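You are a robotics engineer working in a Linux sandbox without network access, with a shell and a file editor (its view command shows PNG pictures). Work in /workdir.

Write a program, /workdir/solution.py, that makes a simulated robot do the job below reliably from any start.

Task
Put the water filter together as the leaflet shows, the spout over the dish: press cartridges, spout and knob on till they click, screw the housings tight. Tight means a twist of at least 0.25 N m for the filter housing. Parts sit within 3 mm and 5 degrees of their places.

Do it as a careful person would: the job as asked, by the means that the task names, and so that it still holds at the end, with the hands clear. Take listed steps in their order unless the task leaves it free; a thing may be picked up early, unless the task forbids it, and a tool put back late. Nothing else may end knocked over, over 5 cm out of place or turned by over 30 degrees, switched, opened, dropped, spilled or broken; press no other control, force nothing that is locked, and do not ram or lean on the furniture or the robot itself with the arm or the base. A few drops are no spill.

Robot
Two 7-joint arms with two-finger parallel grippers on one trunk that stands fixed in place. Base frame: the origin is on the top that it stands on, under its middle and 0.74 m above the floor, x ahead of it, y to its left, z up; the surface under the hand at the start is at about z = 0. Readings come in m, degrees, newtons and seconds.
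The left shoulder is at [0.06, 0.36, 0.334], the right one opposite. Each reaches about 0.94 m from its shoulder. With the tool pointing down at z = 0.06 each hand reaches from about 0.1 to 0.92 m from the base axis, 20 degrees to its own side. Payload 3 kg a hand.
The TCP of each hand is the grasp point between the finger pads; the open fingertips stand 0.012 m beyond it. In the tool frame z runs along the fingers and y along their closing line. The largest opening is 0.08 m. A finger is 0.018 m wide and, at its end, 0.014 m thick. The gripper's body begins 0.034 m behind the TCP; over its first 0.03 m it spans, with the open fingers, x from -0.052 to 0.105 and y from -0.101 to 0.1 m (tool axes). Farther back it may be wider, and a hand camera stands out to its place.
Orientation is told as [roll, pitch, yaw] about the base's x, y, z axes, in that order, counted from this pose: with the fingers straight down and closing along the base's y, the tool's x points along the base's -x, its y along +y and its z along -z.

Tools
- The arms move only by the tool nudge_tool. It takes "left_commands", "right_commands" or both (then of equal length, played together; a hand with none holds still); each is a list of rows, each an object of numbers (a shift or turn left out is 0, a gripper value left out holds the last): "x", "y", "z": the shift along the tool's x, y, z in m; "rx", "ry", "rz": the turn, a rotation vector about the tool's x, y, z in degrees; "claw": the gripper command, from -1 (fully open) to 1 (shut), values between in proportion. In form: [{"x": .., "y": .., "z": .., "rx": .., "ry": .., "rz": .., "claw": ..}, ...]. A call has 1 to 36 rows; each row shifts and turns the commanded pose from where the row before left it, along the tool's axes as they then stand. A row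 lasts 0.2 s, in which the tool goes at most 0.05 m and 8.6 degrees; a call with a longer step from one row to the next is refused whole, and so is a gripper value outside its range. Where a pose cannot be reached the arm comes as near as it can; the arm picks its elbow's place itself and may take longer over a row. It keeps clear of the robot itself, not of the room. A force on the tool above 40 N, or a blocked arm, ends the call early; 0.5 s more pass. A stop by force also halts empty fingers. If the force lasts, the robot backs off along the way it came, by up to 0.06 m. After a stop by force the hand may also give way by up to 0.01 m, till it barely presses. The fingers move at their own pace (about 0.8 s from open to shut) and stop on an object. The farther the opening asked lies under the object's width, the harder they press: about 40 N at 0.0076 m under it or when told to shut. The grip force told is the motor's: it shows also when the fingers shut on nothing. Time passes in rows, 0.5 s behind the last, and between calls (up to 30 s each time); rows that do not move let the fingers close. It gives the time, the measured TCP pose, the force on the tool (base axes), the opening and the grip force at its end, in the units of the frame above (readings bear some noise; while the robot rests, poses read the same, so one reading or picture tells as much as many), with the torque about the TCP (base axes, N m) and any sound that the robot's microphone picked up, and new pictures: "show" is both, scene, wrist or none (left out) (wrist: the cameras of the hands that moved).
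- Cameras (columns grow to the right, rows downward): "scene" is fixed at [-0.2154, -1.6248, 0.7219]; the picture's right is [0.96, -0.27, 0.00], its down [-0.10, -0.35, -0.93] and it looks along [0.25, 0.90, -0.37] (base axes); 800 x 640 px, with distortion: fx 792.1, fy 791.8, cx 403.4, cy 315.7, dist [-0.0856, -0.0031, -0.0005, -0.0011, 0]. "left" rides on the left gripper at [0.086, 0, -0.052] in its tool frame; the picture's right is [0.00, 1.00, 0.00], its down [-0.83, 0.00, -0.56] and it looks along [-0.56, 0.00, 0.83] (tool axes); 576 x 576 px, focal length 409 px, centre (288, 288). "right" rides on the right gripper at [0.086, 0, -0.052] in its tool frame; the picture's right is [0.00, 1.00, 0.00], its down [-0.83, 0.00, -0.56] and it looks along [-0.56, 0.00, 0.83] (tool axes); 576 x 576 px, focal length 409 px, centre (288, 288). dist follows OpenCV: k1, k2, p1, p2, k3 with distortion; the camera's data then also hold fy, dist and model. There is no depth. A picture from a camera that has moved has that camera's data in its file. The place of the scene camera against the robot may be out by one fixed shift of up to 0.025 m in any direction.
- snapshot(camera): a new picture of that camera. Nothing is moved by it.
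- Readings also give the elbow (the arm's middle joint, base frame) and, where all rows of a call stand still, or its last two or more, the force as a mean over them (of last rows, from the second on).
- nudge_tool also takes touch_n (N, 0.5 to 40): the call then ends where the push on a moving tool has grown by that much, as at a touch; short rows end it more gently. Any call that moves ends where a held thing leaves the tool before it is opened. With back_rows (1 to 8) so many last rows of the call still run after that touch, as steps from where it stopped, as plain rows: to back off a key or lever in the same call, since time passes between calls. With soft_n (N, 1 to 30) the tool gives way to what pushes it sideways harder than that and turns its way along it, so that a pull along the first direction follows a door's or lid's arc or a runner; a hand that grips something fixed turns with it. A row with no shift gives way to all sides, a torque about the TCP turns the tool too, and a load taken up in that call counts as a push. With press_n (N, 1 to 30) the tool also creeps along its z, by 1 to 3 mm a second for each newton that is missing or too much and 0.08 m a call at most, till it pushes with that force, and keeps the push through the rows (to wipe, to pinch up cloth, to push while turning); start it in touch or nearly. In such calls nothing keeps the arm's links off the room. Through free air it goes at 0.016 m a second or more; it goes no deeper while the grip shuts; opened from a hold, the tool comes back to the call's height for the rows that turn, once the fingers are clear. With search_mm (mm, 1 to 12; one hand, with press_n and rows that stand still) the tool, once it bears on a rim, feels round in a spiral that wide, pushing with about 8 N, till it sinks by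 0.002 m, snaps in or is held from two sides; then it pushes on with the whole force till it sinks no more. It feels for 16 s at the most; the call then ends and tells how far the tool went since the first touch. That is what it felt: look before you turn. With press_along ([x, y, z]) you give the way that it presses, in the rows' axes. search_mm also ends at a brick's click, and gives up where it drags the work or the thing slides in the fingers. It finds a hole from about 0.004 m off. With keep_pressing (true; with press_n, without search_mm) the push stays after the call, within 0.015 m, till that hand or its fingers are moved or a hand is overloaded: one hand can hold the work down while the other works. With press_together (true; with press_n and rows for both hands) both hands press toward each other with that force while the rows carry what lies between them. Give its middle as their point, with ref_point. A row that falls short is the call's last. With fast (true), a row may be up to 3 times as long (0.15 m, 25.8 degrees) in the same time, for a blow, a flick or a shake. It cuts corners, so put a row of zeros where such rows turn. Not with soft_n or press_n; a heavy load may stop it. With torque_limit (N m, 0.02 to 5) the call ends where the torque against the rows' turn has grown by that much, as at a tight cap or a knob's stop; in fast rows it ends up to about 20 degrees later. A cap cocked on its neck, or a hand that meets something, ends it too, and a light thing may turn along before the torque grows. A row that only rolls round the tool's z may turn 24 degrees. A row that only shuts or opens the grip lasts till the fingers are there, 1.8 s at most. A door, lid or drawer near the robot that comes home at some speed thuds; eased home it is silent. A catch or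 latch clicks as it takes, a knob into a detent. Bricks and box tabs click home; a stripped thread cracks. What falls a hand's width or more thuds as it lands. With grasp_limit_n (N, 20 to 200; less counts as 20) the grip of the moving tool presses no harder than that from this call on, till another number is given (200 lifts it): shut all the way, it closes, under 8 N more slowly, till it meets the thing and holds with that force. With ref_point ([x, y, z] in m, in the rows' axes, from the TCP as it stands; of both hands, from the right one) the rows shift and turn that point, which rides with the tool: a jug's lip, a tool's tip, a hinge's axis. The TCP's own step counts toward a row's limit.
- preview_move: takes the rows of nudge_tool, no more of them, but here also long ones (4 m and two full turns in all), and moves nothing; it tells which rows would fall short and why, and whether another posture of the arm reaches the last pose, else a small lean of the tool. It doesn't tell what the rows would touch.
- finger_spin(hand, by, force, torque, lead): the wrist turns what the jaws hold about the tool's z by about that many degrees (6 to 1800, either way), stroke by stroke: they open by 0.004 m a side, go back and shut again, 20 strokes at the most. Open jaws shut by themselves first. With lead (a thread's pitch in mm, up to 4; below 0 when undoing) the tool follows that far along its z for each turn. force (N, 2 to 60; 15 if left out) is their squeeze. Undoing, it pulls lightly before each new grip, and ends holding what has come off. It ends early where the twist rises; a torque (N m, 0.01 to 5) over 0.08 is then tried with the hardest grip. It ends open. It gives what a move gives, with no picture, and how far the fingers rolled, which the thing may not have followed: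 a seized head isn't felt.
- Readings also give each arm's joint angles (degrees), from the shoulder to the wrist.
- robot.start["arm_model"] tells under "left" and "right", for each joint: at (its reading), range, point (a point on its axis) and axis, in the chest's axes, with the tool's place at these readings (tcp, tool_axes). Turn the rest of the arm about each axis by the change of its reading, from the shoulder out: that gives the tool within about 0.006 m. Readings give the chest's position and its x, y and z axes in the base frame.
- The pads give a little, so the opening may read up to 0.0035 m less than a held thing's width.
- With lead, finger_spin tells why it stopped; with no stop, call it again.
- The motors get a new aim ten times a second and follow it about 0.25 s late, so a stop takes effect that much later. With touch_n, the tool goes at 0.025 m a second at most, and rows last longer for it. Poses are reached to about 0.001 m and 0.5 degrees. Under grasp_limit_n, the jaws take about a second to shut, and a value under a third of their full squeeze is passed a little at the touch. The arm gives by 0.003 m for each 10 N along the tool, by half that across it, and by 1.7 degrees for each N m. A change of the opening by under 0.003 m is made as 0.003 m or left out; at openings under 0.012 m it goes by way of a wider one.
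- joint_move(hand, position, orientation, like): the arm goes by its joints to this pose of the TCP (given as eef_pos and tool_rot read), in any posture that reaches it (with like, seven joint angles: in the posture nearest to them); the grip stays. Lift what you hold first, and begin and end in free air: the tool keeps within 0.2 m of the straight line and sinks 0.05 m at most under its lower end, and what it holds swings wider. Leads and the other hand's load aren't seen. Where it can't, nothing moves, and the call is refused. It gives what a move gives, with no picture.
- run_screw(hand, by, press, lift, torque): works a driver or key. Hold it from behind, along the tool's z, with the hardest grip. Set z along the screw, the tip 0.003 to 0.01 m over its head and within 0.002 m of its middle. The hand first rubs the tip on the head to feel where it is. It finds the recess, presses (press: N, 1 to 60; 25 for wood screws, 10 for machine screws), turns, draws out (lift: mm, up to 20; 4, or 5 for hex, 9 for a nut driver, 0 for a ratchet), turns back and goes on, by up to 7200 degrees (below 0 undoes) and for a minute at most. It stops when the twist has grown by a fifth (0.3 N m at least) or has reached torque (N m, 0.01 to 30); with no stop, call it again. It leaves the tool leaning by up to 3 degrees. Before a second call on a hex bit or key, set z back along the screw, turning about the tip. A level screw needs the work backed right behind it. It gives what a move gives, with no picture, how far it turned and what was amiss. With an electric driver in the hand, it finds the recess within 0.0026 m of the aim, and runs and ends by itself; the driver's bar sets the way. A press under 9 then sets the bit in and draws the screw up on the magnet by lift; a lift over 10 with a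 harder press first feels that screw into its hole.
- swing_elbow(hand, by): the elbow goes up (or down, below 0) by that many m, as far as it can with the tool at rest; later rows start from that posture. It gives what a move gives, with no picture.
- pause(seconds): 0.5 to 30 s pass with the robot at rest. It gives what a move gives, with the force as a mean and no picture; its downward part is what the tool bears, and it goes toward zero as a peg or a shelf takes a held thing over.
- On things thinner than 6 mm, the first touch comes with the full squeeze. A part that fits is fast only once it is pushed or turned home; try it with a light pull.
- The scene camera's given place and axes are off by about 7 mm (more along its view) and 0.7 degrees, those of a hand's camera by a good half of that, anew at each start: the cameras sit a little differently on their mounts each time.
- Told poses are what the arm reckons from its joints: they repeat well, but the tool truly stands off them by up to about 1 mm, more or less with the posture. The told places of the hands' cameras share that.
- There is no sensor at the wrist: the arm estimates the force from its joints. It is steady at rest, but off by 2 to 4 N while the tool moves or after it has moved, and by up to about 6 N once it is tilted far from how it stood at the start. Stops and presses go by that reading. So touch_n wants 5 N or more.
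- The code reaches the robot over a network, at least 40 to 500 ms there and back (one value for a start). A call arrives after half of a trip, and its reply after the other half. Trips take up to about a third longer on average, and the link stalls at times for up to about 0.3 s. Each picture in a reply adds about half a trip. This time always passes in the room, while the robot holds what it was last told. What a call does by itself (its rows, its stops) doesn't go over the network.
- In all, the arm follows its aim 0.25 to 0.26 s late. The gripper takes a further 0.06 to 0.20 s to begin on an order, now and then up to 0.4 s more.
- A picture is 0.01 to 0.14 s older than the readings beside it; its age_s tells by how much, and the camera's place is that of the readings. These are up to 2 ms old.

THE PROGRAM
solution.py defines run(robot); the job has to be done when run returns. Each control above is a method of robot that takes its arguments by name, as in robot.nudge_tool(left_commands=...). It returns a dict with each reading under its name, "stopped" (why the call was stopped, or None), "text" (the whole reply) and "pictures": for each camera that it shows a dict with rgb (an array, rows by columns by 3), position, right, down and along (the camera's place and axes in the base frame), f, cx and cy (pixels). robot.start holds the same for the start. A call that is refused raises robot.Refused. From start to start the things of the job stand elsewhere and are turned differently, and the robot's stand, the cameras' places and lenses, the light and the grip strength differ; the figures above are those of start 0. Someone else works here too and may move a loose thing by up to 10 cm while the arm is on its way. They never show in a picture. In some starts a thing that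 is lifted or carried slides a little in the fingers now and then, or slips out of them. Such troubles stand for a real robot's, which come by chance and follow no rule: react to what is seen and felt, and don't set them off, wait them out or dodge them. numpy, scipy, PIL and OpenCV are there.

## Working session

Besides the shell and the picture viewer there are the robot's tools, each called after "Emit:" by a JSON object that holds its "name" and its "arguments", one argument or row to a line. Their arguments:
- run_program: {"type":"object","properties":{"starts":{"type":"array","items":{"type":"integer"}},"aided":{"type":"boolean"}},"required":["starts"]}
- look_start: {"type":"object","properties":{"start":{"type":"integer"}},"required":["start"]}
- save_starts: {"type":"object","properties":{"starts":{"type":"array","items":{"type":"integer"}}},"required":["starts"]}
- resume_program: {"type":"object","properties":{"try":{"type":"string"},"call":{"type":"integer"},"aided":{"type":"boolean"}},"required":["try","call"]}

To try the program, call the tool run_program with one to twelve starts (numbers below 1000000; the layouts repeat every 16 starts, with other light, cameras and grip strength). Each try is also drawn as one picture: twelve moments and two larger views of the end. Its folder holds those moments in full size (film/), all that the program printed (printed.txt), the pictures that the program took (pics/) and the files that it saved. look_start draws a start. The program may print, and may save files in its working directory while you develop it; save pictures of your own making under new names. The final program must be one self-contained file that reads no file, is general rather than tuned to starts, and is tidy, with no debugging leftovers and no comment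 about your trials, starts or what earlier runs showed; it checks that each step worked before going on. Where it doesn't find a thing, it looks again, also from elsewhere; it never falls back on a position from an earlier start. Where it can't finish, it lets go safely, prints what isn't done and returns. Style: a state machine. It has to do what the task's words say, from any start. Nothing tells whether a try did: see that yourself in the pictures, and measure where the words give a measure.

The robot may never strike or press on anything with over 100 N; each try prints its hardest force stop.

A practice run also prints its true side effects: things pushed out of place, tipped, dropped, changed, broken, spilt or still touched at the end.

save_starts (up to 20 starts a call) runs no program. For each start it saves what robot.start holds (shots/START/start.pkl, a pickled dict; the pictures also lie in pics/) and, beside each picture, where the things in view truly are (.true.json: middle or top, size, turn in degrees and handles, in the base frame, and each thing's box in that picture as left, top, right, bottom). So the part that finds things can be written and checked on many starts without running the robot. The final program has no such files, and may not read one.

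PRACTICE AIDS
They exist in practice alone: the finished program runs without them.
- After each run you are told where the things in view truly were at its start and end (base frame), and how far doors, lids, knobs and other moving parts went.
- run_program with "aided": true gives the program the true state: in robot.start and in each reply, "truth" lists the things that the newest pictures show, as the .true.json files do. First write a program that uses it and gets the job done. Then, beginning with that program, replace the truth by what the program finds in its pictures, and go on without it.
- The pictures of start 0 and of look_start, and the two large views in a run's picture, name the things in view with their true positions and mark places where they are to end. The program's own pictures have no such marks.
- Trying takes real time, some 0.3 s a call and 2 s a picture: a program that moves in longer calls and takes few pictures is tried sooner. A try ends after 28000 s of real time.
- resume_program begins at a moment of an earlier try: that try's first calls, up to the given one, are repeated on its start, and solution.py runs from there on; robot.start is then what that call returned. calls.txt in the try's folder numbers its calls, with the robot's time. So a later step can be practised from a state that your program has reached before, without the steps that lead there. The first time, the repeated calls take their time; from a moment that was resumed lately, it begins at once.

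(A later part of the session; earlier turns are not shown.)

```bash
cd /workdir && cat src/66_planning.py dev/hooks.py
```

```text
# ---------------------------------------------------------------------------
# Planning what to move next, with which hand and where to.
# ---------------------------------------------------------------------------
AWKWARD = 6.5
STRADDLE = 0.05
HEADINGS = turn(2, np.arange(0, 360, 15))


@dataclass
class Target:
    """The poses at which a part may be let go, their costs, and from how far above it is lowered."""
    places: np.ndarray
    costs: np.ndarray
    hover: float
    seat: Seat = None


@dataclass
class Transfer:
    arm: Arm
    part: Thing
    tool: np.ndarray
    grip: Grip
    opening: float
    target: Target
    route: Route


@dataclass
class Push:
    arm: Arm
    part: Thing
    tool: np.ndarray
    offset: np.ndarray
    route: Route
    opening: float = 0.0


def upright(pose):
    return pose[2, 2] > 0.8


def release_width(grip):
    return grip.width + 0.01


def tightness(balls, tools, solids, offsets):
    """A cost for how closely the hand passes the solids at these poses, and shifted from them; infinite on contact."""
    costs = np.zeros(len(tools))
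    for offset in offsets:
        live = np.flatnonzero(np.isfinite(costs))
        gaps = clearance(solids, carry_balls(offset(tools[live]), balls), 0.015)
        costs[live] += np.where(gaps.min(-1, initial=1) > 0.0003, 0.04 * ((1 - gaps / 0.015) ** 2).sum(-1), np.inf)
    return costs


def from_above(top):
    return [lambda tools, rise=rise: moved(tools, rise * UP) for rise in (0, 0.012, top / 2, top)]


def backing_off():
    return [lambda tools, distance=distance: backed(tools, distance) for distance in (0, 0.02, RETREAT)]


def arm_costs(arm, tools, costs, solids, most=100):
    """Adds the strain of the best clear posture to the lowest costs; the others become infinite."""
    reach = length(origin(backed(tools, 0.207)) - arm.chain.shoulder)
    costs = np.where((reach > 0.18) & (reach < 0.8) & ~near_body(tools), costs, np.inf)
    best = np.argsort(costs + 4 * np.maximum(np.abs(reach - 0.52) - 0.15, 0))[:min(most, np.isfinite(costs).sum())]
    total = np.full(len(tools), np.inf)
    if len(best):
        postures = arm.chain.solve(tools[best], 30)
        strains = arm.chain.strain(postures)
        easiest = np.argsort(strains, 1)[:, :4]
        postures = np.nan_to_num(np.take_along_axis(postures, easiest[..., None], 1))
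        clear = clearance(solids, arm.link_balls(postures)).min(-1) > 0
        entries = moved(tools[best], APPROACH * UP)
        way_out = np.stack([tools[best], entries, in_the_open(entries, 0)], 1)[:, None]
        strains = np.maximum(np.take_along_axis(strains, easiest, 1), arm.chain.strain(arm.chain.follow(postures, way_out)).max(-1))
        total[best] = costs[best] + np.where(clear, strains, np.inf).min(1)
    return total


def cheapest(costs, count):
    return np.argsort(costs)[:min(count, np.isfinite(costs).sum())]


class Planner:
    def __init__(self, world, arms):
        self.world, self.arms = world, arms
        self.failures = []

    def solids(self, *without):
        return self.world.solids(*without) + self.world.bounds()

    def note_failure(self, arm, tool):
        self.failures.append((arm, tool))

    def bad_luck(self, arm, tools):
        """A cost for poses like those that have gone wrong."""
        costs = np.zeros(len(tools))
        for failed_arm, failed in self.failures:
            if failed_arm is arm:
                costs += 2 * ((length(origin(tools) - origin(failed)) < 0.02) & (length(turn_between(failed, tools)) < 0.4))
        return np.where(costs > 5, np.inf, costs)

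    def effort(self, arm, tools):
        return self.bad_luck(arm, tools) + 0.4 * arm.parked + 0.1 * length(turn_between(arm.pose, tools))

    def route(self, arm, entry, end, balls, solids, start=None, posture=None, loaded=False):
        start, posture = (arm.pose, arm.posture) if start is None else (start, posture)
        best = find_route(arm, start, posture, entry, end, balls, solids)
        if best is None or not loaded and best.cost > 3:
            hop = find_hop(arm, start, posture, entry, end, balls, solids)
            if hop is not None and (best is None or hop.cost < best.cost):
                hop.cost += 3 * loaded
                return hop
        return best

    def ways_to(self, arms, tools, costs, rise, width, solids):
        """Yields an arm, a pose and the route to so far above it, the best first."""
        options = [(cost, arm, tool) for arm in arms for cost, tool in zip(arm_costs(
            arm, tools, costs + self.effort(arm, tools), solids), tools) if np.isfinite(cost)]
        for _, arm, tool in sorted(options, key=lambda option: option[0])[:14]:
            route = self.route(arm, moved(tool, rise * UP), tool, hand_balls(width), solids)
            if route:
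                yield arm, tool, route

    def viewpoint(self, arms, point, distance, leans, taken=()):
        """An arm, its pose and its route for a clear view of the point, from another side than the views already taken; or None."""
        solids = self.solids()
        rotations = np.concatenate([HEADINGS[::2] @ turn(1, lean) @ TOOL_DOWN for lean in leans])
        cameras = rotations @ Camera.MOUNT
        eyes = point - distance * cameras[:, :3, 2]
        tools = moved(rotations, eyes - origin(cameras))
        hidden = [any(solid.hides(eye, point[None], 0.06)[0] for solid in solids) for eye in eyes]
        costs = 5.0 * np.array(hidden) + 5 * tightness(hand_balls(0.08) + [0, 0, 0, 0.015], tools, solids, backing_off())
        for view in taken:
            costs += 4 * np.exp(-(length(turn_between(view.tool, tools)) / 1.0) ** 2)
        return next(self.ways_to(arms, tools, costs, 0, 0.08, solids), None)

    def tamping(self, ring):
        """An arm, its pose and its route for pressing down a ring that hangs on its neck, with a finger on the high side."""
        solids = self.solids(ring)
        tools = self.world.seat_pose(ring.seat) @ HEADINGS @ shift(z=RING.height + 0.013) @ TOOL_DOWN
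        costs = 4 * np.abs(tools[:, :2, 0] @ unit(ring.pose[:2, 2]))
        costs += tightness(hand_balls(STRADDLE + 0.002), tools, solids, from_above(APPROACH))
        return next(self.ways_to(self.arms, tools, costs, APPROACH, STRADDLE, solids), None)

    # Where a part may go.

    def spots(self, part, room, solids):
        """Free places on the table, spread out, the handiest first."""
        middle = origin(self.world.base.pose)
        points = np.stack(grid(np.arange(0.19, 0.62, 0.02), middle[1] + np.arange(-0.42, 0.53, 0.02), [0.015]), -1)
        solids = [solid for solid in solids if solid is not TABLE] + self.world.ghosts(None)
        gaps = clearance(solids, np.insert(points, 3, 0, 1), 0.16)
        reach = np.min([length((points - arm.chain.shoulder)[:, :2]) for arm in self.arms], 0)
        costs = 2 * length(points - part.middle) + length(points - middle) + 25 * np.maximum(room + 0.04 - gaps, 0)
        costs = np.where((gaps > room) & (reach > 0.32) & (reach < 0.62), costs, np.inf)
        chosen = []
        while len(chosen) < 8 and np.isfinite(costs).any():
            i = costs.argmin()
            chosen.append((points[i] * [1, 1, 0], costs[i]))
            costs[length(points - points[i]) < 0.1] = np.inf
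        return chosen

    def on_table(self, part, lies, room, solids):
        """The target of setting the part down in the open in one of these ways (pose, cost), best with its head to the robot."""
        spots = self.spots(part, room, solids)
        places = np.reshape([moved(HEADINGS @ lie, spot) for spot, _ in spots for lie, _ in lies], (-1, 4, 4))
        costs = np.repeat([cost + extra for _, cost in spots for _, extra in lies], len(HEADINGS))
        if part.shape is not SPOUT:
            shoulders = [0.06, 0, 0] + np.copysign([0, 0.36, 0], origin(places))
            costs = costs + 2 * np.maximum((places[:, :2, 2] * unit(origin(places) - shoulders)[:, :2]).sum(1) + 0.3, 0)
        return Target(places, costs, 0.035)

    def fallbacks(self, part, target, solids):
        """The target, then the open table for a part that can't be brought there."""
        yield target
        yield self.on_table(part, [(UPRIGHT, 0)] + [(lie, 1) for lie, _ in part.shape.lies], 0.07, solids)

    def at_seat(self, seat):
        pose = moved(self.world.seat_pose(seat), seat.let_go * UP)
        places = pose[None] if seat.shape is SPOUT else pose @ HEADINGS
        return Target(places, np.zeros(len(places)), seat.hover, seat)

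    # How to hold it at both ends.

    def picks(self, part, grips, solids):
        """The grips that the hand has room for, as arrays: grip's index, tool's pose, opening, cost."""
        poses = part.pose[None] if part.shape is SPOUT else respun(part.pose) @ HEADINGS
        lifted = carry_balls(moved(part.pose, np.arange(0.006, 0.06, 0.006)[:, None] * UP), part.shape.balls)
        free = clearance(solids, lifted).min() > -0.005
        rows = []
        for i, grip in enumerate(grips):
            tools = poses @ grip.tool
            usable = (tools[:, 2, 2] < 0.05) & free
            for extra, opening in zip((0, 0.6), grip.openings):
                live = np.flatnonzero(usable)
                costs = tightness(hand_balls(opening), tools[live], solids, from_above(APPROACH)) if len(live) else []
                rows += [(i, tools[k], opening, grip.cost + extra + cost + 3 * abs(tools[k, 2, 1]))
                         for k, cost in zip(live, costs) if np.isfinite(cost)]
                usable[live[np.isfinite(costs)]] = False
        return [np.array(column) for column in zip(*rows)]

    def placings(self, arm, part, hold, grip, target, solids):
        """The cost of each of the target's places for a part that is held so (the tool's pose in its frame)."""
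        tools = target.places @ hold
        costs = target.costs + self.bad_luck(arm, tools) + np.where(tools[:, 2, 2] < 0.1, 0, np.inf)
        costs += 8 * np.maximum(tools[:, 2, 2] + 0.5, 0) * (part.shape is not SPOUT)
        for width, offsets in ((grip.width, from_above(target.hover)), (release_width(grip), backing_off())):
            live = np.isfinite(costs)
            costs[live] += tightness(hand_balls(width), tools[live], solids, offsets)
        if target.seat and part.shape is HOUSING:
            costs += tightness(hand_balls(grip.width + 0.008), tools, solids, from_above(0.02)).max()
        return arm_costs(arm, tools, costs, solids)

    def carry_route(self, arm, part, hold, grip, target, costs, solids, start=None, posture=None):
        """The best place for the held part and the route there, or None."""
        tools = target.places @ hold
        balls = np.vstack([hand_balls(grip.width), carry_balls(invert(hold), part.shape.balls)])
        now = arm.pose if start is None else start
        costs = costs + 0.3 * length(turn_between(now, tools))
        found = []
        for i in cheapest(costs, 10):
            route = self.route(arm, moved(tools[i], target.hover * UP), tools[i], balls, solids, start, posture, True)
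            if route is not None:
                found.append((costs[i] + route.cost, target.places[i], route))
                if len(found) > 2 or found[-1][0] < 2 * costs[i] + 1:
                    break
        return min(found, key=lambda entry: entry[0])[1:] if found else None

    def transfer(self, part, target, without, routed=True, limit=np.inf):
        """The best way to bring the part to the target, or None. Unless routed, tells only whether there is room."""
        solids = self.solids(part, *without)
        grips = [grip for grip in GRIPS[part.shape] if grip.fits or not target.seat]
        picks = self.picks(part, grips, solids)
        if not picks or not len(target.places):
            return None
        indices, tools, openings, costs = picks
        placing, options = {}, []
        for arm in self.arms:
            fetching = arm_costs(arm, tools, costs + self.effort(arm, tools), solids, 250)
            usable = 0
            for i in dict.fromkeys(indices[cheapest(fetching, len(fetching))]):
                placing[arm, i] = self.placings(arm, part, grips[i].tool, grips[i], target, solids)
                if np.isfinite(placing[arm, i]).any():
                    if not routed:
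                        return True
                    options += [(fetching[k] + placing[arm, i].min() + 0.3 * rank, arm, k)
                                for rank, k in enumerate(cheapest(np.where(indices == i, fetching, np.inf), 5))]
                    usable += 1
                    if usable > 6:
                        break
        for _, arm, k in sorted((option for option in options if option[0] < limit), key=lambda option: option[0])[:20]:
            grip = grips[indices[k]]
            route = self.route(arm, moved(tools[k], APPROACH * UP), tools[k], hand_balls(openings[k]), solids + part.solids)
            if route is None:
                continue
            lifted = moved(tools[k], APPROACH * UP)
            posture = arm.chain.follow(route.posture, straight(tools[k], lifted, 3))[-1]
            if self.carry_route(arm, part, grip.tool, grip, target, placing[arm, indices[k]], solids, lifted, posture):
                return Transfer(arm, part, tools[k], grip, openings[k], target, route)
        return None

    # The three things that can be done with a part.

    def advance(self, part, without=(), routed=True):
        """Fits an upright part; stands a lying one up; lays one down that stands on its head."""
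        if upright(part.pose):
            plans = (self.transfer(part, self.at_seat(seat), without, routed) for seat in self.world.seats_for(part))
            return next((plan for plan in plans if plan), None)
        if part.pose[2, 2] < -0.8:
            lies = [(part.shape.lying, 0)] + [(part.shape.leaning(90 + lean), 2) for lean in (25, -25)]
        else:
            lies = [(UPRIGHT, 0)] + [(part.shape.leaning(lean), 2) for lean in (25, -25) if part.shape in (KNOB, DISH)]
        target = self.on_table(part, lies, 0.065, self.solids(part, *without))
        return self.transfer(part, target, without, routed, np.inf if part.set_aside or part.shape is SPOUT else AWKWARD)

    def set_aside(self, part, without=(), routed=True):
        """Moves a part into the open, lying as it does."""
        if part.set_aside > 3:
            return None
        pose = part.pose if part.shape is SPOUT else respun(part.pose)
        lie = max((lie for lie, _ in part.shape.lies), key=lambda lie: lie[2, :3] @ pose[2, :3])
        room = 0.045 + (part.shape.radius if upright(part.pose) and part.shape is not SPOUT else part.shape.height / 2)
        return self.transfer(part, self.on_table(part, [(lie, 0)], room, self.solids(*without)), without, routed)

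    def push(self, part, without=(), routed=True):
        """Pushes a lying cylinder along its axis with shut fingers, till there is room to take it."""
        if part.shape not in [HOUSING] + CARTRIDGES or abs(part.pose[2, 2]) > 0.3 or part.set_aside > 3:
            return None
        solids, probe = self.solids(part, *without), Thing(part.shape)
        axis = unit(part.pose[:3, 2] * [1, 1, 0])
        ways = [side * way for way in (axis, *self.world.base.pose[:3, :2].T) for side in (1, -1) if abs(way @ axis) > 0.8]
        for distance in np.arange(0.03, 0.3, 0.02):
            for way in list(ways):
                probe.put(moved(part.pose, distance * way))
                blocked = clearance(solids, carry_balls(moved(probe.pose, 0.004 * UP), part.shape.balls)).min() < -0.004
                if blocked or probe.middle[0] < 0.08 or abs(probe.middle[1] - self.world.base.middle[1]) > 0.52:
                    ways = [other for other in ways if other is not way]
                elif self.can_take(probe, solids):
                    plan = self.pushing(part, way, distance + 0.015, solids)
                    if plan:
                        return plan
                    ways = [other for other in ways if other is not way]
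        return None

    def pushing(self, part, way, distance, solids):
        """The best way to push the part so far, the fingertips near the middle of its rear end."""
        lean, azimuth, quarter = grid((0, 15, 30, 45, 60), np.arange(0, 360, 45), (0, 90, 180, 270))
        tools = turn(2, np.degrees(math.atan2(way[1], way[0])) + azimuth) @ turn(1, lean) @ turn(2, quarter - azimuth) @ TOOL_DOWN
        tools = moved(tools, part.middle - origin(backed(tools, -0.008)))[(lean > 0) | (azimuth == 0)]
        balls = carry_balls(tools, hand_balls(0))
        axis = part.pose[:3, 2] * np.sign(part.pose[:3, 2] @ way)
        ahead = (balls[..., :3] - part.middle) @ axis
        off_axis = balls[..., :3] - part.middle - ahead[..., None] * axis
        hollow = part.shape is HOUSING and part.pose[:3, 2] @ way > 0
        meets = np.abs(length(off_axis) - part.shape.radius * hollow) < balls[..., 3] / 2 + (0.003 if hollow else part.shape.radius)
        ahead = np.where(meets, ahead + balls[..., 3], -1)
        first = ahead > ahead.max(1, keepdims=True) - 0.001
        off_centre = length((off_axis * first[..., None]).sum(1) / first.sum(1)[:, None] * [1, 1, 0.3])
        tools = moved(tools, -(part.shape.height / 2 + 0.006 + np.maximum(ahead.max(1), 0))[:, None] * axis)
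        along = [lambda tools, share=share: moved(tools, share * distance * way) for share in np.linspace(0.1, 1, 10)]
        costs = (tightness(hand_balls(0), tools, solids + part.solids, from_above(APPROACH))
                 + tightness(hand_balls(0), tools, solids, along) / 3 + 150 * off_centre + 3 * (1 + tools[:, 2, 2]))
        for arm, tool, route in self.ways_to(self.arms, tools, costs, APPROACH, 0, solids + part.solids):
            if not follow_clear(arm, route.posture, line(tool, moved(tool, distance * way))[None], PALM, solids, 0)[1][0]:
                return Push(arm, part, tool, (distance + 0.006) * way, route)
        return None

    # Which of them comes next.

    def can_take(self, part, solids):
        picks = self.picks(part, GRIPS[part.shape], solids)
        return bool(picks) and any(np.isfinite(arm_costs(arm, picks[1], picks[3], solids)).any() for arm in self.arms)

    def shut_in(self, part):
        """Whether the parts that are fitted before it would leave the hands no room to take it."""
        return not self.can_take(part, self.solids(*self.world.loose()) + self.world.ghosts(part))

    def in_the_way(self, part, action):
        """The fewest loose parts that must go before the action can be done; None if that wouldn't help."""
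        others = sorted((other for other in self.world.loose() if other is not part),
                        key=lambda other: -length(other.middle - part.middle))
        if not action(part, others, False):
            return None
        for other in list(others):
            rest = [kept for kept in others if kept is not other]
            others = rest if action(part, rest, False) else others
        return others[::-1]

    def free_up(self, part, actions, depth=2):
        """The first of the actions that can be done, or else the first step toward making room for one."""
        for action in actions:
            plan = action(part)
            if not plan and depth:
                plans = (self.free_up(other, (self.set_aside, self.push), depth - 1)
                         for other in self.in_the_way(part, action) or [])
                plan = next((plan for plan in plans if plan), None)
            if plan:
                return plan
        return None

    def next_plan(self):
        due = self.world.due()
        if due[0].shape is not RING:
            for part in self.world.loose():
                plan = self.shut_in(part) and self.free_up(part, (self.set_aside, self.push))
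                if plan:
                    return plan
        due.sort(key=lambda part: (not upright(part.pose), length(part.middle - self.world.base.middle)))
        plans = itertools.chain((self.advance(part) for part in due),
                                (self.free_up(part, (self.advance, self.set_aside, self.push)) for part in due))
        return next((plan for plan in plans if plan), None)
# ---- development hooks ----
import pickle, time, traceback, builtins
_log=open('log.txt','w'); _J={'n':0,'clock':0,'calls':0,'truth':None,'state':''}
def LOG(*a): _log.write(' '.join(str(x) for x in a)+'\n'); _log.flush()
def mm(v): return '('+' '.join('%.1f'%x for x in np.ravel(v)*1000)+')'
MOST_SETBACKS=12
def print(*a): LOG('!!',*a)
_read=Arm.read
def read(self,reply):
    _J['clock']=reply.get('clock',0); t=reply.get('text','')
    if reply.get('stopped') and 'as much as was asked' not in reply['stopped']: LOG('   stopped:',reply['stopped'][:160])
    if 'heard' in t: LOG('   '+t[t.index('heard'):].split('\n')[0][:80])
    _J['last']=reply
    return _read(self,reply)
Arm.read=read
def look(self):
    r=self.robot.snapshot(camera=self.hand); p=r['pictures'][self.hand]; v=View(p,self.camera,self.pose,self.width); v.n=_J['n']=_J['n']+1
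    job=_J['job']; T=r.get('truth'); _J['truth']=T['things'] if isinstance(T,dict) else T
    pickle.dump(dict(pic={**p,'rgb':cv2.imencode('.png',np.asarray(p['rgb'],np.uint8))[1]},hand=self.hand,tool=self.pose,width=self.width,error=self.camera.error,state=_J['state'],
        things=[t.pose for t in job.world.things],seats=[None if t.seat is None else job.world.seats.index(t.seat) for t in job.world.things],hold=job.hold,place=job.place,
        part=job.plan and job.world.things.index(job.plan.part),truth=_J['truth'],arms=[(a.pose,a.posture) for a in job.arms]),open('view%03d.pkl'%v.n,'wb'))
    return v
Arm.look=look
_fit=fit
def fit(shape,pose,views,solids,freedom,frame=None,search=0.006):
    out,sup=_fit(shape,pose,views,solids,freedom,frame,search)
    if _J['state'] in('approach','align','check'):
        F=np.eye(4) if frame is None else frame; c=lambda P: carry(P,shape.middle[None])[0]; tr=''
        if _J['truth'] and shape is not BASE:
            t=min(_J['truth'],key=lambda t: length(np.array(t['centre'])-c(out))); tr='truth-fit '+mm(np.array(t['centre'])-c(out))
        LOG('   v%s fit %s d%s rot%s sup %.2f'%(views[0].n if views else '-',shape.name[:5],mm((c(out)-c(pose))@F[:3,:3]),np.degrees(Rotation.from_matrix(F[:3,:3].T@out[:3,:3]@pose[:3,:3].T@F[:3,:3]).as_rotvec()).round(1),sup),tr)
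    return out,sup
def _wrap(cls,name,after):
    f=getattr(cls,name)
    def g(self,*a,**k):
        r=f(self,*a,**k); after(self,r,*a,**k); return r
    setattr(cls,name,g)
_wrap(Arm,'feel',lambda s,r,pose,*a,**k: LOG('   feel off',mm(origin(s.pose)-origin(pose))) if _J['state']!='approach' or r>0.002 else None)
_wrap(Arm,'press',lambda s,r,f,**k: LOG('   press',f,k or '','h %.1f'%(1000*_J['job'].height()),r[-260:].replace('\n',' ') if k else ''))
_wrap(Arm,'grip',lambda s,r,w: LOG('   width %.4f'%s.width) if w==0 else None)
_wrap(Arm,'hop',lambda s,r,p,q: LOG('   hop err',np.degrees(np.abs(s.posture-q)).max().round()))
_wrap(World,'orient',lambda s,r,p,v: LOG('   orient %s %.2f'%(p.shape.name[:5],r)) if p.shape not in(RING,SPOUT) and (len(v)==1 or abs(r)<1) else None)
_wrap(Job,'screw_tight',lambda s,r: LOG('   screwed h %.1f'%(1000*s.height()),[l for l in _J['last']['text'].split('\n') if 'roll' in l or 'twist' in l][:1]))
def _plan(s,p):
    if p is None: return LOG('NO PLAN')
    d='%s %s at %s'%(p.arm.hand,p.part.shape.name,p.part.middle.round(3))
    if isinstance(p,Push): LOG('PLAN %.0fs push'%_J['clock'],d,p.offset.round(3),p.tool[:3,2].round(2))
    else: LOG('PLAN %.0fs'%_J['clock'],d,'grip z%.0f tilt %.0f'%(p.grip.tool[2,3]*1000,math.degrees(math.acos(np.clip(-p.grip.tool[2,2],-1,1)))),'-> seat' if p.target.seat else '-> up' if upright(p.target.places[0]) else '-> lie')
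_wrap(Planner,'next_plan',_plan)
def _surveyed(s,r):
    LOG('SURVEYED',[x.shape.name[:5] for x in s.world.seats[3:6]],'missing',[t.shape.name for t in s.world.things if t.pose is None],'base',None if s.world.base.pose is None else mm(origin(s.world.base.pose)),[mm(origin(a.camera.error)) for a in s.arms])
_wrap(Job,'survey',_surveyed)
for _s in State:
    if _s is not State.END:
        def _mk(name,f):
            def g(self):
                _J['state']=name
                if name in('recover','look_again','leave','survey'): LOG(name.upper())
                return f(self)
            return g
        setattr(Job,_s.name.lower(),_mk(_s.name.lower(),getattr(Job,_s.name.lower())))
def run(robot):
    _J['job']=job=Job(robot); t=time.time(); pickle.dump({k:v for k,v in robot.start.items() if k!='pictures'},open('start.pkl','wb'))
    try: job.run()
    except Exception: LOG(traceback.format_exc()); builtins.print('CRASH',traceback.format_exc()[-300:])
    builtins.print('setbacks',job.setbacks,'open',len(job.world.open_seats()))
    LOG('END clock %.0f real %.0f'%(_J['clock'],time.time()-t))
```

```bash
cd /workdir && cat src/40_vision.py src/45_shapes.py
```

```text
# ---------------------------------------------------------------------------
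# Pictures, and fitting the outlines of known shapes to their edges.
# ---------------------------------------------------------------------------
GREY = (1 / 3, 1 / 3, 1 / 3)
RIPPLE = "ripple"


class Camera:
    """A hand's camera; error is its true pose as seen from its told one."""

    MOUNT = make_pose([0.086, 0, -0.052], np.array([[0, 1, 0], [-0.8264, 0, -0.563], [-0.563, 0, 0.8264]]).T)

    def __init__(self):
        self.error = np.eye(4)
        self.calibrated = False


class View:
    """One picture of a hand's camera."""

    def __init__(self, picture, camera, tool, width):
        axes = np.array([picture["right"], picture["down"], picture["along"]]).T
        self.told = make_pose(picture["position"], Rotation.from_matrix(axes).as_matrix())
        self.camera, self.tool = camera, tool
        self.focal, self.centre = picture["f"], np.array([picture["cx"], picture["cy"]]) - 0.5
        self.rgb = np.asarray(picture["rgb"], np.uint8)
        self.size = np.array(self.rgb.shape[1::-1])
        self.fingers = [finger.placed(tool) for finger in fingers(width)]
        self.channels, self.masks = {}, {}

    @property
    def pose(self):
        return self.told @ self.camera.error

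    def project(self, points):
        local = carry(invert(self.pose), points)
        return local[..., :2] / np.maximum(local[..., 2:], 1e-3) * self.focal + self.centre

    def shows(self, points, solids):
        """Which points lie in the picture with nothing in front of them."""
        pixels, eye = self.project(points), origin(self.pose)
        shown = ((pixels > 3) & (pixels < self.size - 4)).all(-1)
        low, high = np.minimum(points.min(0), eye), np.maximum(points.max(0), eye)
        for solid in solids:
            if (solid.low < high).all() and (solid.high > low).all():
                shown &= ~solid.hides(eye, points)
        return shown & (sample(self.finger_mask, pixels) < 0.5)

    def paint(self, solids, margin=0):
        """A mask of the pixels that the solids cover."""
        mask = np.zeros(self.rgb.shape[:2], np.uint8)
        for solid in solids:
            if (carry(invert(self.pose), solid.corners)[:, 2] > 0.005).any():
                corners = np.clip(self.project(solid.corners), -3e4, 3e4)
                cv2.fillConvexPoly(mask, cv2.convexHull(np.round(corners).astype(np.int32)), 1)
        return cv2.dilate(mask, np.ones((2 * margin + 1,) * 2, np.uint8))

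    @property
    def finger_mask(self):
        margin = 15 if self.camera.calibrated else 35
        if margin not in self.masks:
            self.masks[margin] = self.paint(self.fingers, margin)
        return self.masks[margin]

    @cached_property
    def balanced(self):
        """The picture with the colour cast taken out, judged by its nearly grey pixels."""
        rgb = self.rgb.astype(np.float32)
        pixels = rgb[::6, ::6].reshape(-1, 3) + 1
        grey = pixels[(pixels.min(1) > 0.72 * pixels.max(1)) & (pixels.max(1) < 245) & (pixels.min(1) > 25)]
        cast = np.median(grey / grey.mean(1, keepdims=True), 0) if len(grey) > 50 else np.ones(3)
        return cv2.GaussianBlur(rgb / cast.astype(np.float32), (0, 0), 0.7)

    def channel(self, mix):
        if mix not in self.channels:
            self.channels[mix] = self.ripple() if mix is RIPPLE else self.balanced @ np.float32(mix)
        return self.channels[mix]

    def ripple(self):
        """From 0 on plain ground to 100 where the brightness changes within a few millimetres."""
        grey, scale = np.log(self.channel(GREY) + 15), self.focal / max(origin(self.pose)[2], 0.2)
        change = np.abs(grey - cv2.GaussianBlur(grey, (0, 0), 0.0018 * scale))
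        return 100 * ramp(cv2.GaussianBlur(change, (0, 0), 0.0012 * scale), 0.015, 0.06)


def ramp(value, low, high):
    return np.clip((value - low) / (high - low), 0, 1)


def sample(image, pixels):
    return map_coordinates(image, [pixels[..., 1], pixels[..., 0]], order=1, mode="nearest", output=np.float32)


def trace(corners, spacing, closed=True):
    """Points and directions along a polygon."""
    corners = np.asarray(corners, float)
    corners = np.vstack([corners, corners[:1]]) if closed else corners
    sides = np.diff(corners, axis=0)
    ends = np.concatenate([[0], np.cumsum(length(sides))])
    count = max(4, round(ends[-1] / spacing))
    marks = (np.arange(count) + 0.5) * ends[-1] / count
    index = np.searchsorted(ends, marks) - 1
    return corners[index] + unit(sides)[index] * (marks - ends[index])[:, None], unit(sides)[index]


def joined(traces):
    return tuple(np.vstack(column) for column in zip(*traces))


@dataclass
class Edges:
    """Where the edges of a picture lie against the expected outline."""
    points: np.ndarray
    pulls: np.ndarray
    offsets: np.ndarray
    found: np.ndarray

    def rows(self, frame):
        """How the offsets depend on a small motion of the points, given in the frame's axes."""
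        pulls = self.pulls @ frame[:3, :3]
        return np.hstack([pulls, np.cross(carry(invert(frame), self.points), pulls)])

    def weights(self, reach):
        return self.found / (1 + (self.offsets / max(0.6, reach / 4)) ** 2)


def visible_outline(view, shape, pose, solids):
    """The outline's points in view, their pixels and their outward directions in the picture."""
    points, directions = shape.outline(carry(invert(pose), origin(view.pose)[None])[0])
    points, directions = carry(pose, points), directions @ pose[:3, :3].T
    shown = view.shows(points, solids)
    points, directions = points[shown], directions[shown]
    pixels = view.project(points)
    return points, pixels, unit(view.project(points + 1e-4 * directions) - pixels)[:, ::-1] * [1, -1]


def best_slip(view, shape, pose, reach):
    """The shift of the picture that lays the most edges on the shape's outline."""
    _, pixels, normals = visible_outline(view, shape, pose, [])
    smooth = cv2.GaussianBlur(view.channel(GREY), (0, 0), 1.0)
    slopes = np.pad(np.stack(np.gradient(smooth)[::-1], -1), [(reach, reach), (reach, reach), (0, 0)])
    votes = np.zeros((2 * reach + 1,) * 2)
    for (column, row), normal in zip(np.round(pixels).astype(int), normals):
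        votes += np.minimum(np.abs(slopes[row:row + len(votes), column:column + len(votes)] @ normal), 12)
    return np.array(np.unravel_index(votes.argmax(), votes.shape))[::-1] - reach


def find_edges(view, shape, pose, solids, reach, slip=(0, 0)):
    """Searches across the shape's outline, up to reach pixels to either side."""
    points, pixels, normals = visible_outline(view, shape, pose, solids)
    steps = np.arange(-reach - 1.5, reach + 1.6, 0.5)
    along = normals[:, ::-1] * [1, -1]
    across = pixels[:, None] + slip + normals[:, None] * steps[:, None]
    image = view.channel(shape.mix)
    profiles = sum(sample(image, across + side * along[:, None]) for side in (-1.5, 0, 1.5)) / 3
    fall, steps = profiles[:, :-4] - profiles[:, 4:], steps[2:-2]
    fall = fall if shape.signed else np.abs(fall)
    best = (fall * (1 - 0.4 * (steps / steps[-1]) ** 2)).argmax(1)
    peak = fall[np.arange(len(best)), best]
    shares = np.maximum(fall - 0.7 * peak[:, None], 0) * (np.abs(steps - steps[best, None]) < 1.6)
    offsets = (shares * steps).sum(1) / (shares.sum(1) + 1e-9) + normals @ slip
    found = np.clip(peak / shape.contrast - 0.5, 0, 1) * (best > 0) * (best < len(steps) - 1)
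    pulls = np.stack([((view.project(points + 1e-5 * axis) - pixels) * normals).sum(1) / 1e-5
                      for axis in np.eye(3)], -1)
    return Edges(points, pulls, offsets, found)


def fit(shape, pose, views, solids, freedom, frame=None, search=0.006):
    """Moves the shape onto its edges in the views.

    Freedom tells how far it may shift (m) and turn (rad) along the axes of the frame.
    Returns the pose and the share of the outline in view that is borne out by edges.
    """
    frame = shift(*carry(pose, shape.middle[None])[0]) if frame is None else frame
    motion, stiffness = np.zeros(6), np.diag(1 / np.square(freedom))
    for share in (1, 0.7, 0.5, 0.3, 0.2, 0.1, 0.1):
        now = frame @ small_motion(motion) @ invert(frame) @ pose
        matrix, pull, borne, total = stiffness.copy(), -stiffness @ motion, 0, 0
        for view in views:
            scale = view.focal / length(origin(now) - origin(view.pose))
            reach = max(2.0, max(share * search, 1.5 * shape.tolerance) * scale)
            edges = find_edges(view, shape, now, solids, reach)
            rows, weights = edges.rows(frame), edges.weights(reach) / 4
            matrix += rows.T @ (rows * weights[:, None])
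            pull += rows.T @ (edges.offsets * weights)
            borne += (edges.found * (np.abs(edges.offsets) < max(1.2, shape.tolerance * scale))).sum()
            total += len(edges.points)
        motion += np.linalg.solve(matrix, pull)
    return frame @ small_motion(motion) @ invert(frame) @ pose, borne / max(total, 20)
# ---------------------------------------------------------------------------
# The things on the table. A part's frame lies in the middle of the end that
# goes down when it is fitted, with z up along its axis.
# ---------------------------------------------------------------------------
DECK, NECK_TOP = 0.030, 0.0525
NECKS = [(0.008, y) for y in (0.140, 0.055, -0.030)]
LABELS = [(-0.041, y) for _, y in NECKS]
RECESS, SPOUT_POST, KNOB_POST = (-0.021, -0.102), (0.034, -0.102), (0.020, -0.158)
UPRIGHT = np.eye(4)
MIXES = {"red": (1, -0.5, -0.5), "green": (-0.5, 1, -0.5), "blue": (-1, 0, 1), "wood": (1, 0, -1),
         "white": GREY, "black": tuple(-share for share in GREY), "busy": GREY}

TABLE = box((-1, 2), (-2, 2), (-1, 0))
TRUNK = [post(0, 0, 0, 0.04, 0.054), box((-0.11, 0.035), (-0.035, 0.035), (0.03, 0.125)),
         rod((-0.02, 0, 0.1), (-0.18, 0, 0.8), 0.025)]
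for shoulder_y in (0.36, -0.36):
    TRUNK += [post(0.06, shoulder_y, 0, 0.14, 0.075), post(0.06, shoulder_y, 0.14, 0.22, 0.062),
              post(0.06, shoulder_y, 0.22, 0.40, 0.1), rod((0.06, shoulder_y, 0.32), (0.1, shoulder_y * 0.65, 0.32), 0.075),
              box((-0.1, 0.07), (shoulder_y - 0.1, shoulder_y + 0.1), (0, 0.015)),
              box((-0.09, 0.06), (shoulder_y - 0.08, shoulder_y + 0.08), (0, 0.1))]


def rectangle(x, y, z, half_x, half_y):
    return [(x + i * half_x, y + j * half_y, z) for i, j in ((-1, -1), (1, -1), (1, 1), (-1, 1))]


class Shape:
    """What a thing looks like: its colour cue, its solids and the ways it can lie (pose, headings)."""

    def __init__(self, name, cue, solids, lies):
        self.name, self.cue, self.solids, self.lies = name, cue, solids, lies
        self.mix, self.signed = MIXES[cue], cue != "busy"
        self.contrast, self.tolerance = 6 if cue in ("black", "busy") else 10, 0.0006
        corners = np.vstack([solid.corners for solid in solids])
        self.middle = (corners.min(0) + corners.max(0)) / 2


class Fixture(Shape):
    """A shape whose outline is a fixed set of lines."""

    def __init__(self, name, cue, solids, headings, lines, inside, outside):
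        super().__init__(name, cue, solids, [(UPRIGHT, headings)])
        self.signed, self.lines = False, joined(lines)
        self.inside, self.outside = joined(inside)[0], joined(outside)[0]

    def probes(self, lie):
        """Points that bear the shape's cue, and points round it that don't."""
        return self.inside, self.outside

    def outline(self, eye):
        return self.lines


class Round(Shape):
    """A turned shape. Its profile runs in (radius, z) from the inside of its foot outward, up and inward."""

    def __init__(self, name, cue, profile, rolls=True, plate=None):
        self.profile, self.plate = np.array(profile, float), plate
        self.radius, self.height = self.profile.max(0).tolist()
        self.flipped = shift(z=self.height) @ turn(0, 180)
        self.lying = shift(z=self.radius) @ turn(1, 90) @ shift(z=-self.height / 2)
        super().__init__(name, cue, [post(0, 0, 0, self.height, self.radius)],
                         [(UPRIGHT, [0])] + [(self.lying, range(0, 180, 10))] * rolls)
        size = min(self.radius, self.height / 2)
        spread = circle(0, 0, 0, self.radius - size, 1 if size == self.radius else 24)
        levels = np.linspace(size, self.height - size, 1 + math.ceil((self.height - 2 * size) / size * 1.5))
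        self.balls = np.array([(x, y, z, size) for x, y, _ in spread for z in levels])

    def leaning(self, degrees):
        """The pose in which it leans by that much on one of its rims."""
        pose = turn(1, degrees)
        return moved(pose, -carry(pose, self.solids[0].corners)[:, 2].min() * UP)

    def probes(self, lie):
        floor = lie[2, 3] - (self.radius if lie[2, 2] < 0.5 else 0)
        if lie[2, 2] < 0.5:
            inside = [trace(rectangle(0, 0, self.radius, self.height / 2 - 0.004, self.radius * share), 0.008)
                      for share in (0.2, 0.75)]
            outside = [trace(rectangle(0, 0, self.radius, self.height / 2 + 0.009, self.radius + 0.007), 0.008)]
        elif self.profile[0, 0] > 0:
            inside = [trace(circle(0, 0, self.height, self.radius - 0.0025), 0.006)]
            outside = [trace(circle(0, 0, self.height, self.radius + step), 0.01) for step in (-0.013, 0.008)]
        else:
            inside = [trace(circle(0, 0, z, self.radius * share), 0.008)
                      for z, share in ((self.height, 0.3), (self.height, 0.75), (self.height / 2, 0.6))]
            outside = [trace(circle(0, 0, self.height, self.radius + 0.008), 0.008)]
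        return joined(inside)[0] + floor * UP, joined(outside)[0] + floor * UP

    def outline(self, eye):
        """The rims and flanks that part the faces turned to the eye from the others."""
        out = circle(0, 0, 0, 1, max(24, round(1600 * self.radius)))
        radii, heights = self.profile.T
        facing = ((out @ eye - radii[:-1, None]) * np.diff(heights)[:, None]
                  - ((eye[2] - heights[:-1]) * np.diff(radii))[:, None]) > 0
        lines = [(out * self.plate + UP * self.height, np.cross(UP, out))] * 2 if self.plate and eye[2] > self.height else []
        for i in range(int(radii[0] == 0), len(facing)):
            if min(heights[i], self.height - heights[i]) < 0.003:
                way = facing[i - 1].astype(int) - facing[i]
                lines.append(((out * radii[i] + UP * heights[i])[way != 0], (np.cross(UP, out) * way[:, None])[way != 0]))
            if heights[i + 1] - heights[i] > 0.004 and np.hypot(*eye[:2]) > radii[i] * 1.05:
                for side in (1, -1):
                    angle = math.atan2(eye[1], eye[0]) + side * math.acos(radii[i] / np.hypot(*eye[:2]))
                    ends = [(radii[i] * math.cos(angle), radii[i] * math.sin(angle), z) for z in heights[i:i + 2]]
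                    lines.append(trace(ends[::-side], 0.003, closed=False))
        return joined(lines)


class Spout(Shape):
    """A collar and a bent tube; the hook points along -x."""

    def __init__(self):
        self.radius, self.height, self.gauge = 0.013, 0.15, 0.004
        bend = np.radians(np.arange(0, 181, 30))
        arc = np.stack([0.028 * (np.cos(bend) - 1), 0 * bend, 0.118 + 0.028 * np.sin(bend)], -1)
        self.spine = np.vstack([[0, 0, 0.04], arc, [-0.056, 0, 0.108]])
        self.collar = Round("collar", "busy", [(0, 0), (self.radius, 0), (self.radius, 0.04), (0, 0.04)])
        self.halo = Round("collar", "busy", [(0, -0.001), (0.0142, -0.001), (0.0142, 0.041), (0, 0.041)])
        fine = np.radians(np.arange(0, 181, 5))
        self.tube = trace(np.vstack([self.spine[0], np.stack(
            [0.028 * (np.cos(fine) - 1), 0 * fine, 0.118 + 0.028 * np.sin(fine)], -1), self.spine[-1]]), 0.003, False)
        lying = [shift(-0.075, 0, 0.013) @ turn(1, 93.6) @ turn(2, side) for side in (90, -90)]
        super().__init__("spout", "busy", self.collar.solids + [rod(a, b, 0.0045) for a, b in zip(self.spine, self.spine[1:])],
                         [(lie, range(0, 360, 5)) for lie in lying] + [(UPRIGHT, range(0, 360, 15))])
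        self.mix, self.signed, self.tolerance = RIPPLE, True, 0.002
        self.balls = np.vstack([self.collar.balls, np.insert(self.tube[0][::3], 3, self.gauge, 1)])

    def probes(self, lie):
        points, along = (column[::3] for column in self.tube)
        across = np.cross(along, [0, 1, 0]) if lie[2, 2] < 0.5 else np.array([0, 1, 0])
        collar = np.array([(x, 0, z) for x in (-0.007, 0.007) for z in (0.005, 0.015, 0.025, 0.035)])
        outside = [points + 0.013 * across, points - 0.013 * across, collar * [3.2, 1, 1]]
        return carry(lie, np.vstack([points, collar])), carry(lie, np.vstack(outside))

    def outline(self, eye):
        points, along = self.tube
        across = unit(np.cross(along, eye - points)) * (self.gauge + 0.0018)
        clear = np.abs((unit(eye - points) * along).sum(1)) < 0.93
        return joined([self.halo.outline(eye)] + [((points + side * across)[clear], -side * along[clear]) for side in (1, -1)])


def on_leaflet(*spots):
    """Points of the leaflet's slanted face, given across it and up it."""
    return [(up * 0.5, across, up * 0.866) for across, up in spots]


BASE = Fixture(
    "base", "white",
    [box((-0.058, 0.058), (-0.185, 0.185), (0, DECK)), box((-0.013, 0.013), (-0.208, 0.208), (0, 0.007)),
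     post(*SPOUT_POST, DECK, 0.0503, 0.006), post(*KNOB_POST, DECK, 0.044, 0.005)]
    + [post(*neck, DECK, NECK_TOP, 0.0235) for neck in NECKS],
    range(-60, 61, 2),
    [trace(rectangle(0, 0, DECK, 0.058, 0.185), 0.008), trace(circle(*RECESS, DECK, 0.0293, 72), 0.006)]
    + [trace(rectangle(*label, DECK, 0.0097, 0.025), 0.006) for label in LABELS]
    + [trace(circle(*neck, NECK_TOP, 0.020, 72), 0.005) for neck in NECKS],
    [trace(rectangle(0, 0, DECK, 0.05, 0.177), 0.03)], [trace(rectangle(0, 0, DECK, 0.07, 0.2), 0.03)])
RULES = ([trace(on_leaflet((-0.202, up), (0.202, up)), 0.012, False) for up in (0.001, 0.010, 0.097, 0.185)]
         + [trace(on_leaflet((y, 0.010), (y, 0.185)), 0.012, False) for y in (-0.21, -0.202, -0.0675, 0.0675, 0.202, 0.21)])
LEAFLET = Fixture(
    "leaflet", "busy", [Solid([(x, y, z) for y in (-0.21, 0.21) for x, z in ((0, 0), (0.153, 0.265), (0.193, 0))])],
    range(-45, 46, 1), RULES, RULES + [trace(on_leaflet((-0.19, 0.045), (0.19, 0.045)), 0.012, False)],
    [trace([(-0.014, -0.21, 0), (-0.014, 0.21, 0)], 0.012, False)]
    + [trace(on_leaflet((y, 0), (y, 0.15)), 0.012, False) for y in (-0.225, 0.225)])
REST = Fixture(
    "spout rest", "wood", [box((-0.045, 0.045), (-0.035, 0.035), (0, 0.008)), box((-0.025, 0.025), (-0.006, 0.006), (0, 0.028))],
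    range(0, 180, 6), [trace(rectangle(0, 0, 0.008, 0.045, 0.035), 0.005)],
    [trace(rectangle(0, 0, 0.008, 0.04, 0.03), 0.01)], [trace(rectangle(0, 0, 0.008, 0.051, 0.041), 0.01)])

RING = Round("seal ring", "red", [(0.0249, 0), (0.0293, 0), (0.0293, 0.008), (0.0249, 0.008), (0.0249, 0)], rolls=False)
CARTRIDGES = [Round(f"{colour} cartridge", colour, [(0, 0), (0.017, 0), (0.017, 0.085), (0, 0.085)])
              for colour in ("white", "black", "green")]
HOUSING = Round("housing", "blue", [(0, 0), (0.028, 0), (0.028, 0.016), (0.027, 0.017), (0.027, 0.089), (0.028, 0.090),
                                    (0.028, 0.096), (0.026, 0.098), (0, 0.098)])
DISH = Round("dish", "busy", [(0, 0), (0.028, 0), (0.028, 0.019), (0.027, 0.02), (0, 0.02)], plate=0.0253)
KNOB = Round("knob", "blue", [(0, 0), (0.0145, 0), (0.0145, 0.024), (0.0125, 0.026), (0, 0.026)])
SPOUT = Spout()
```

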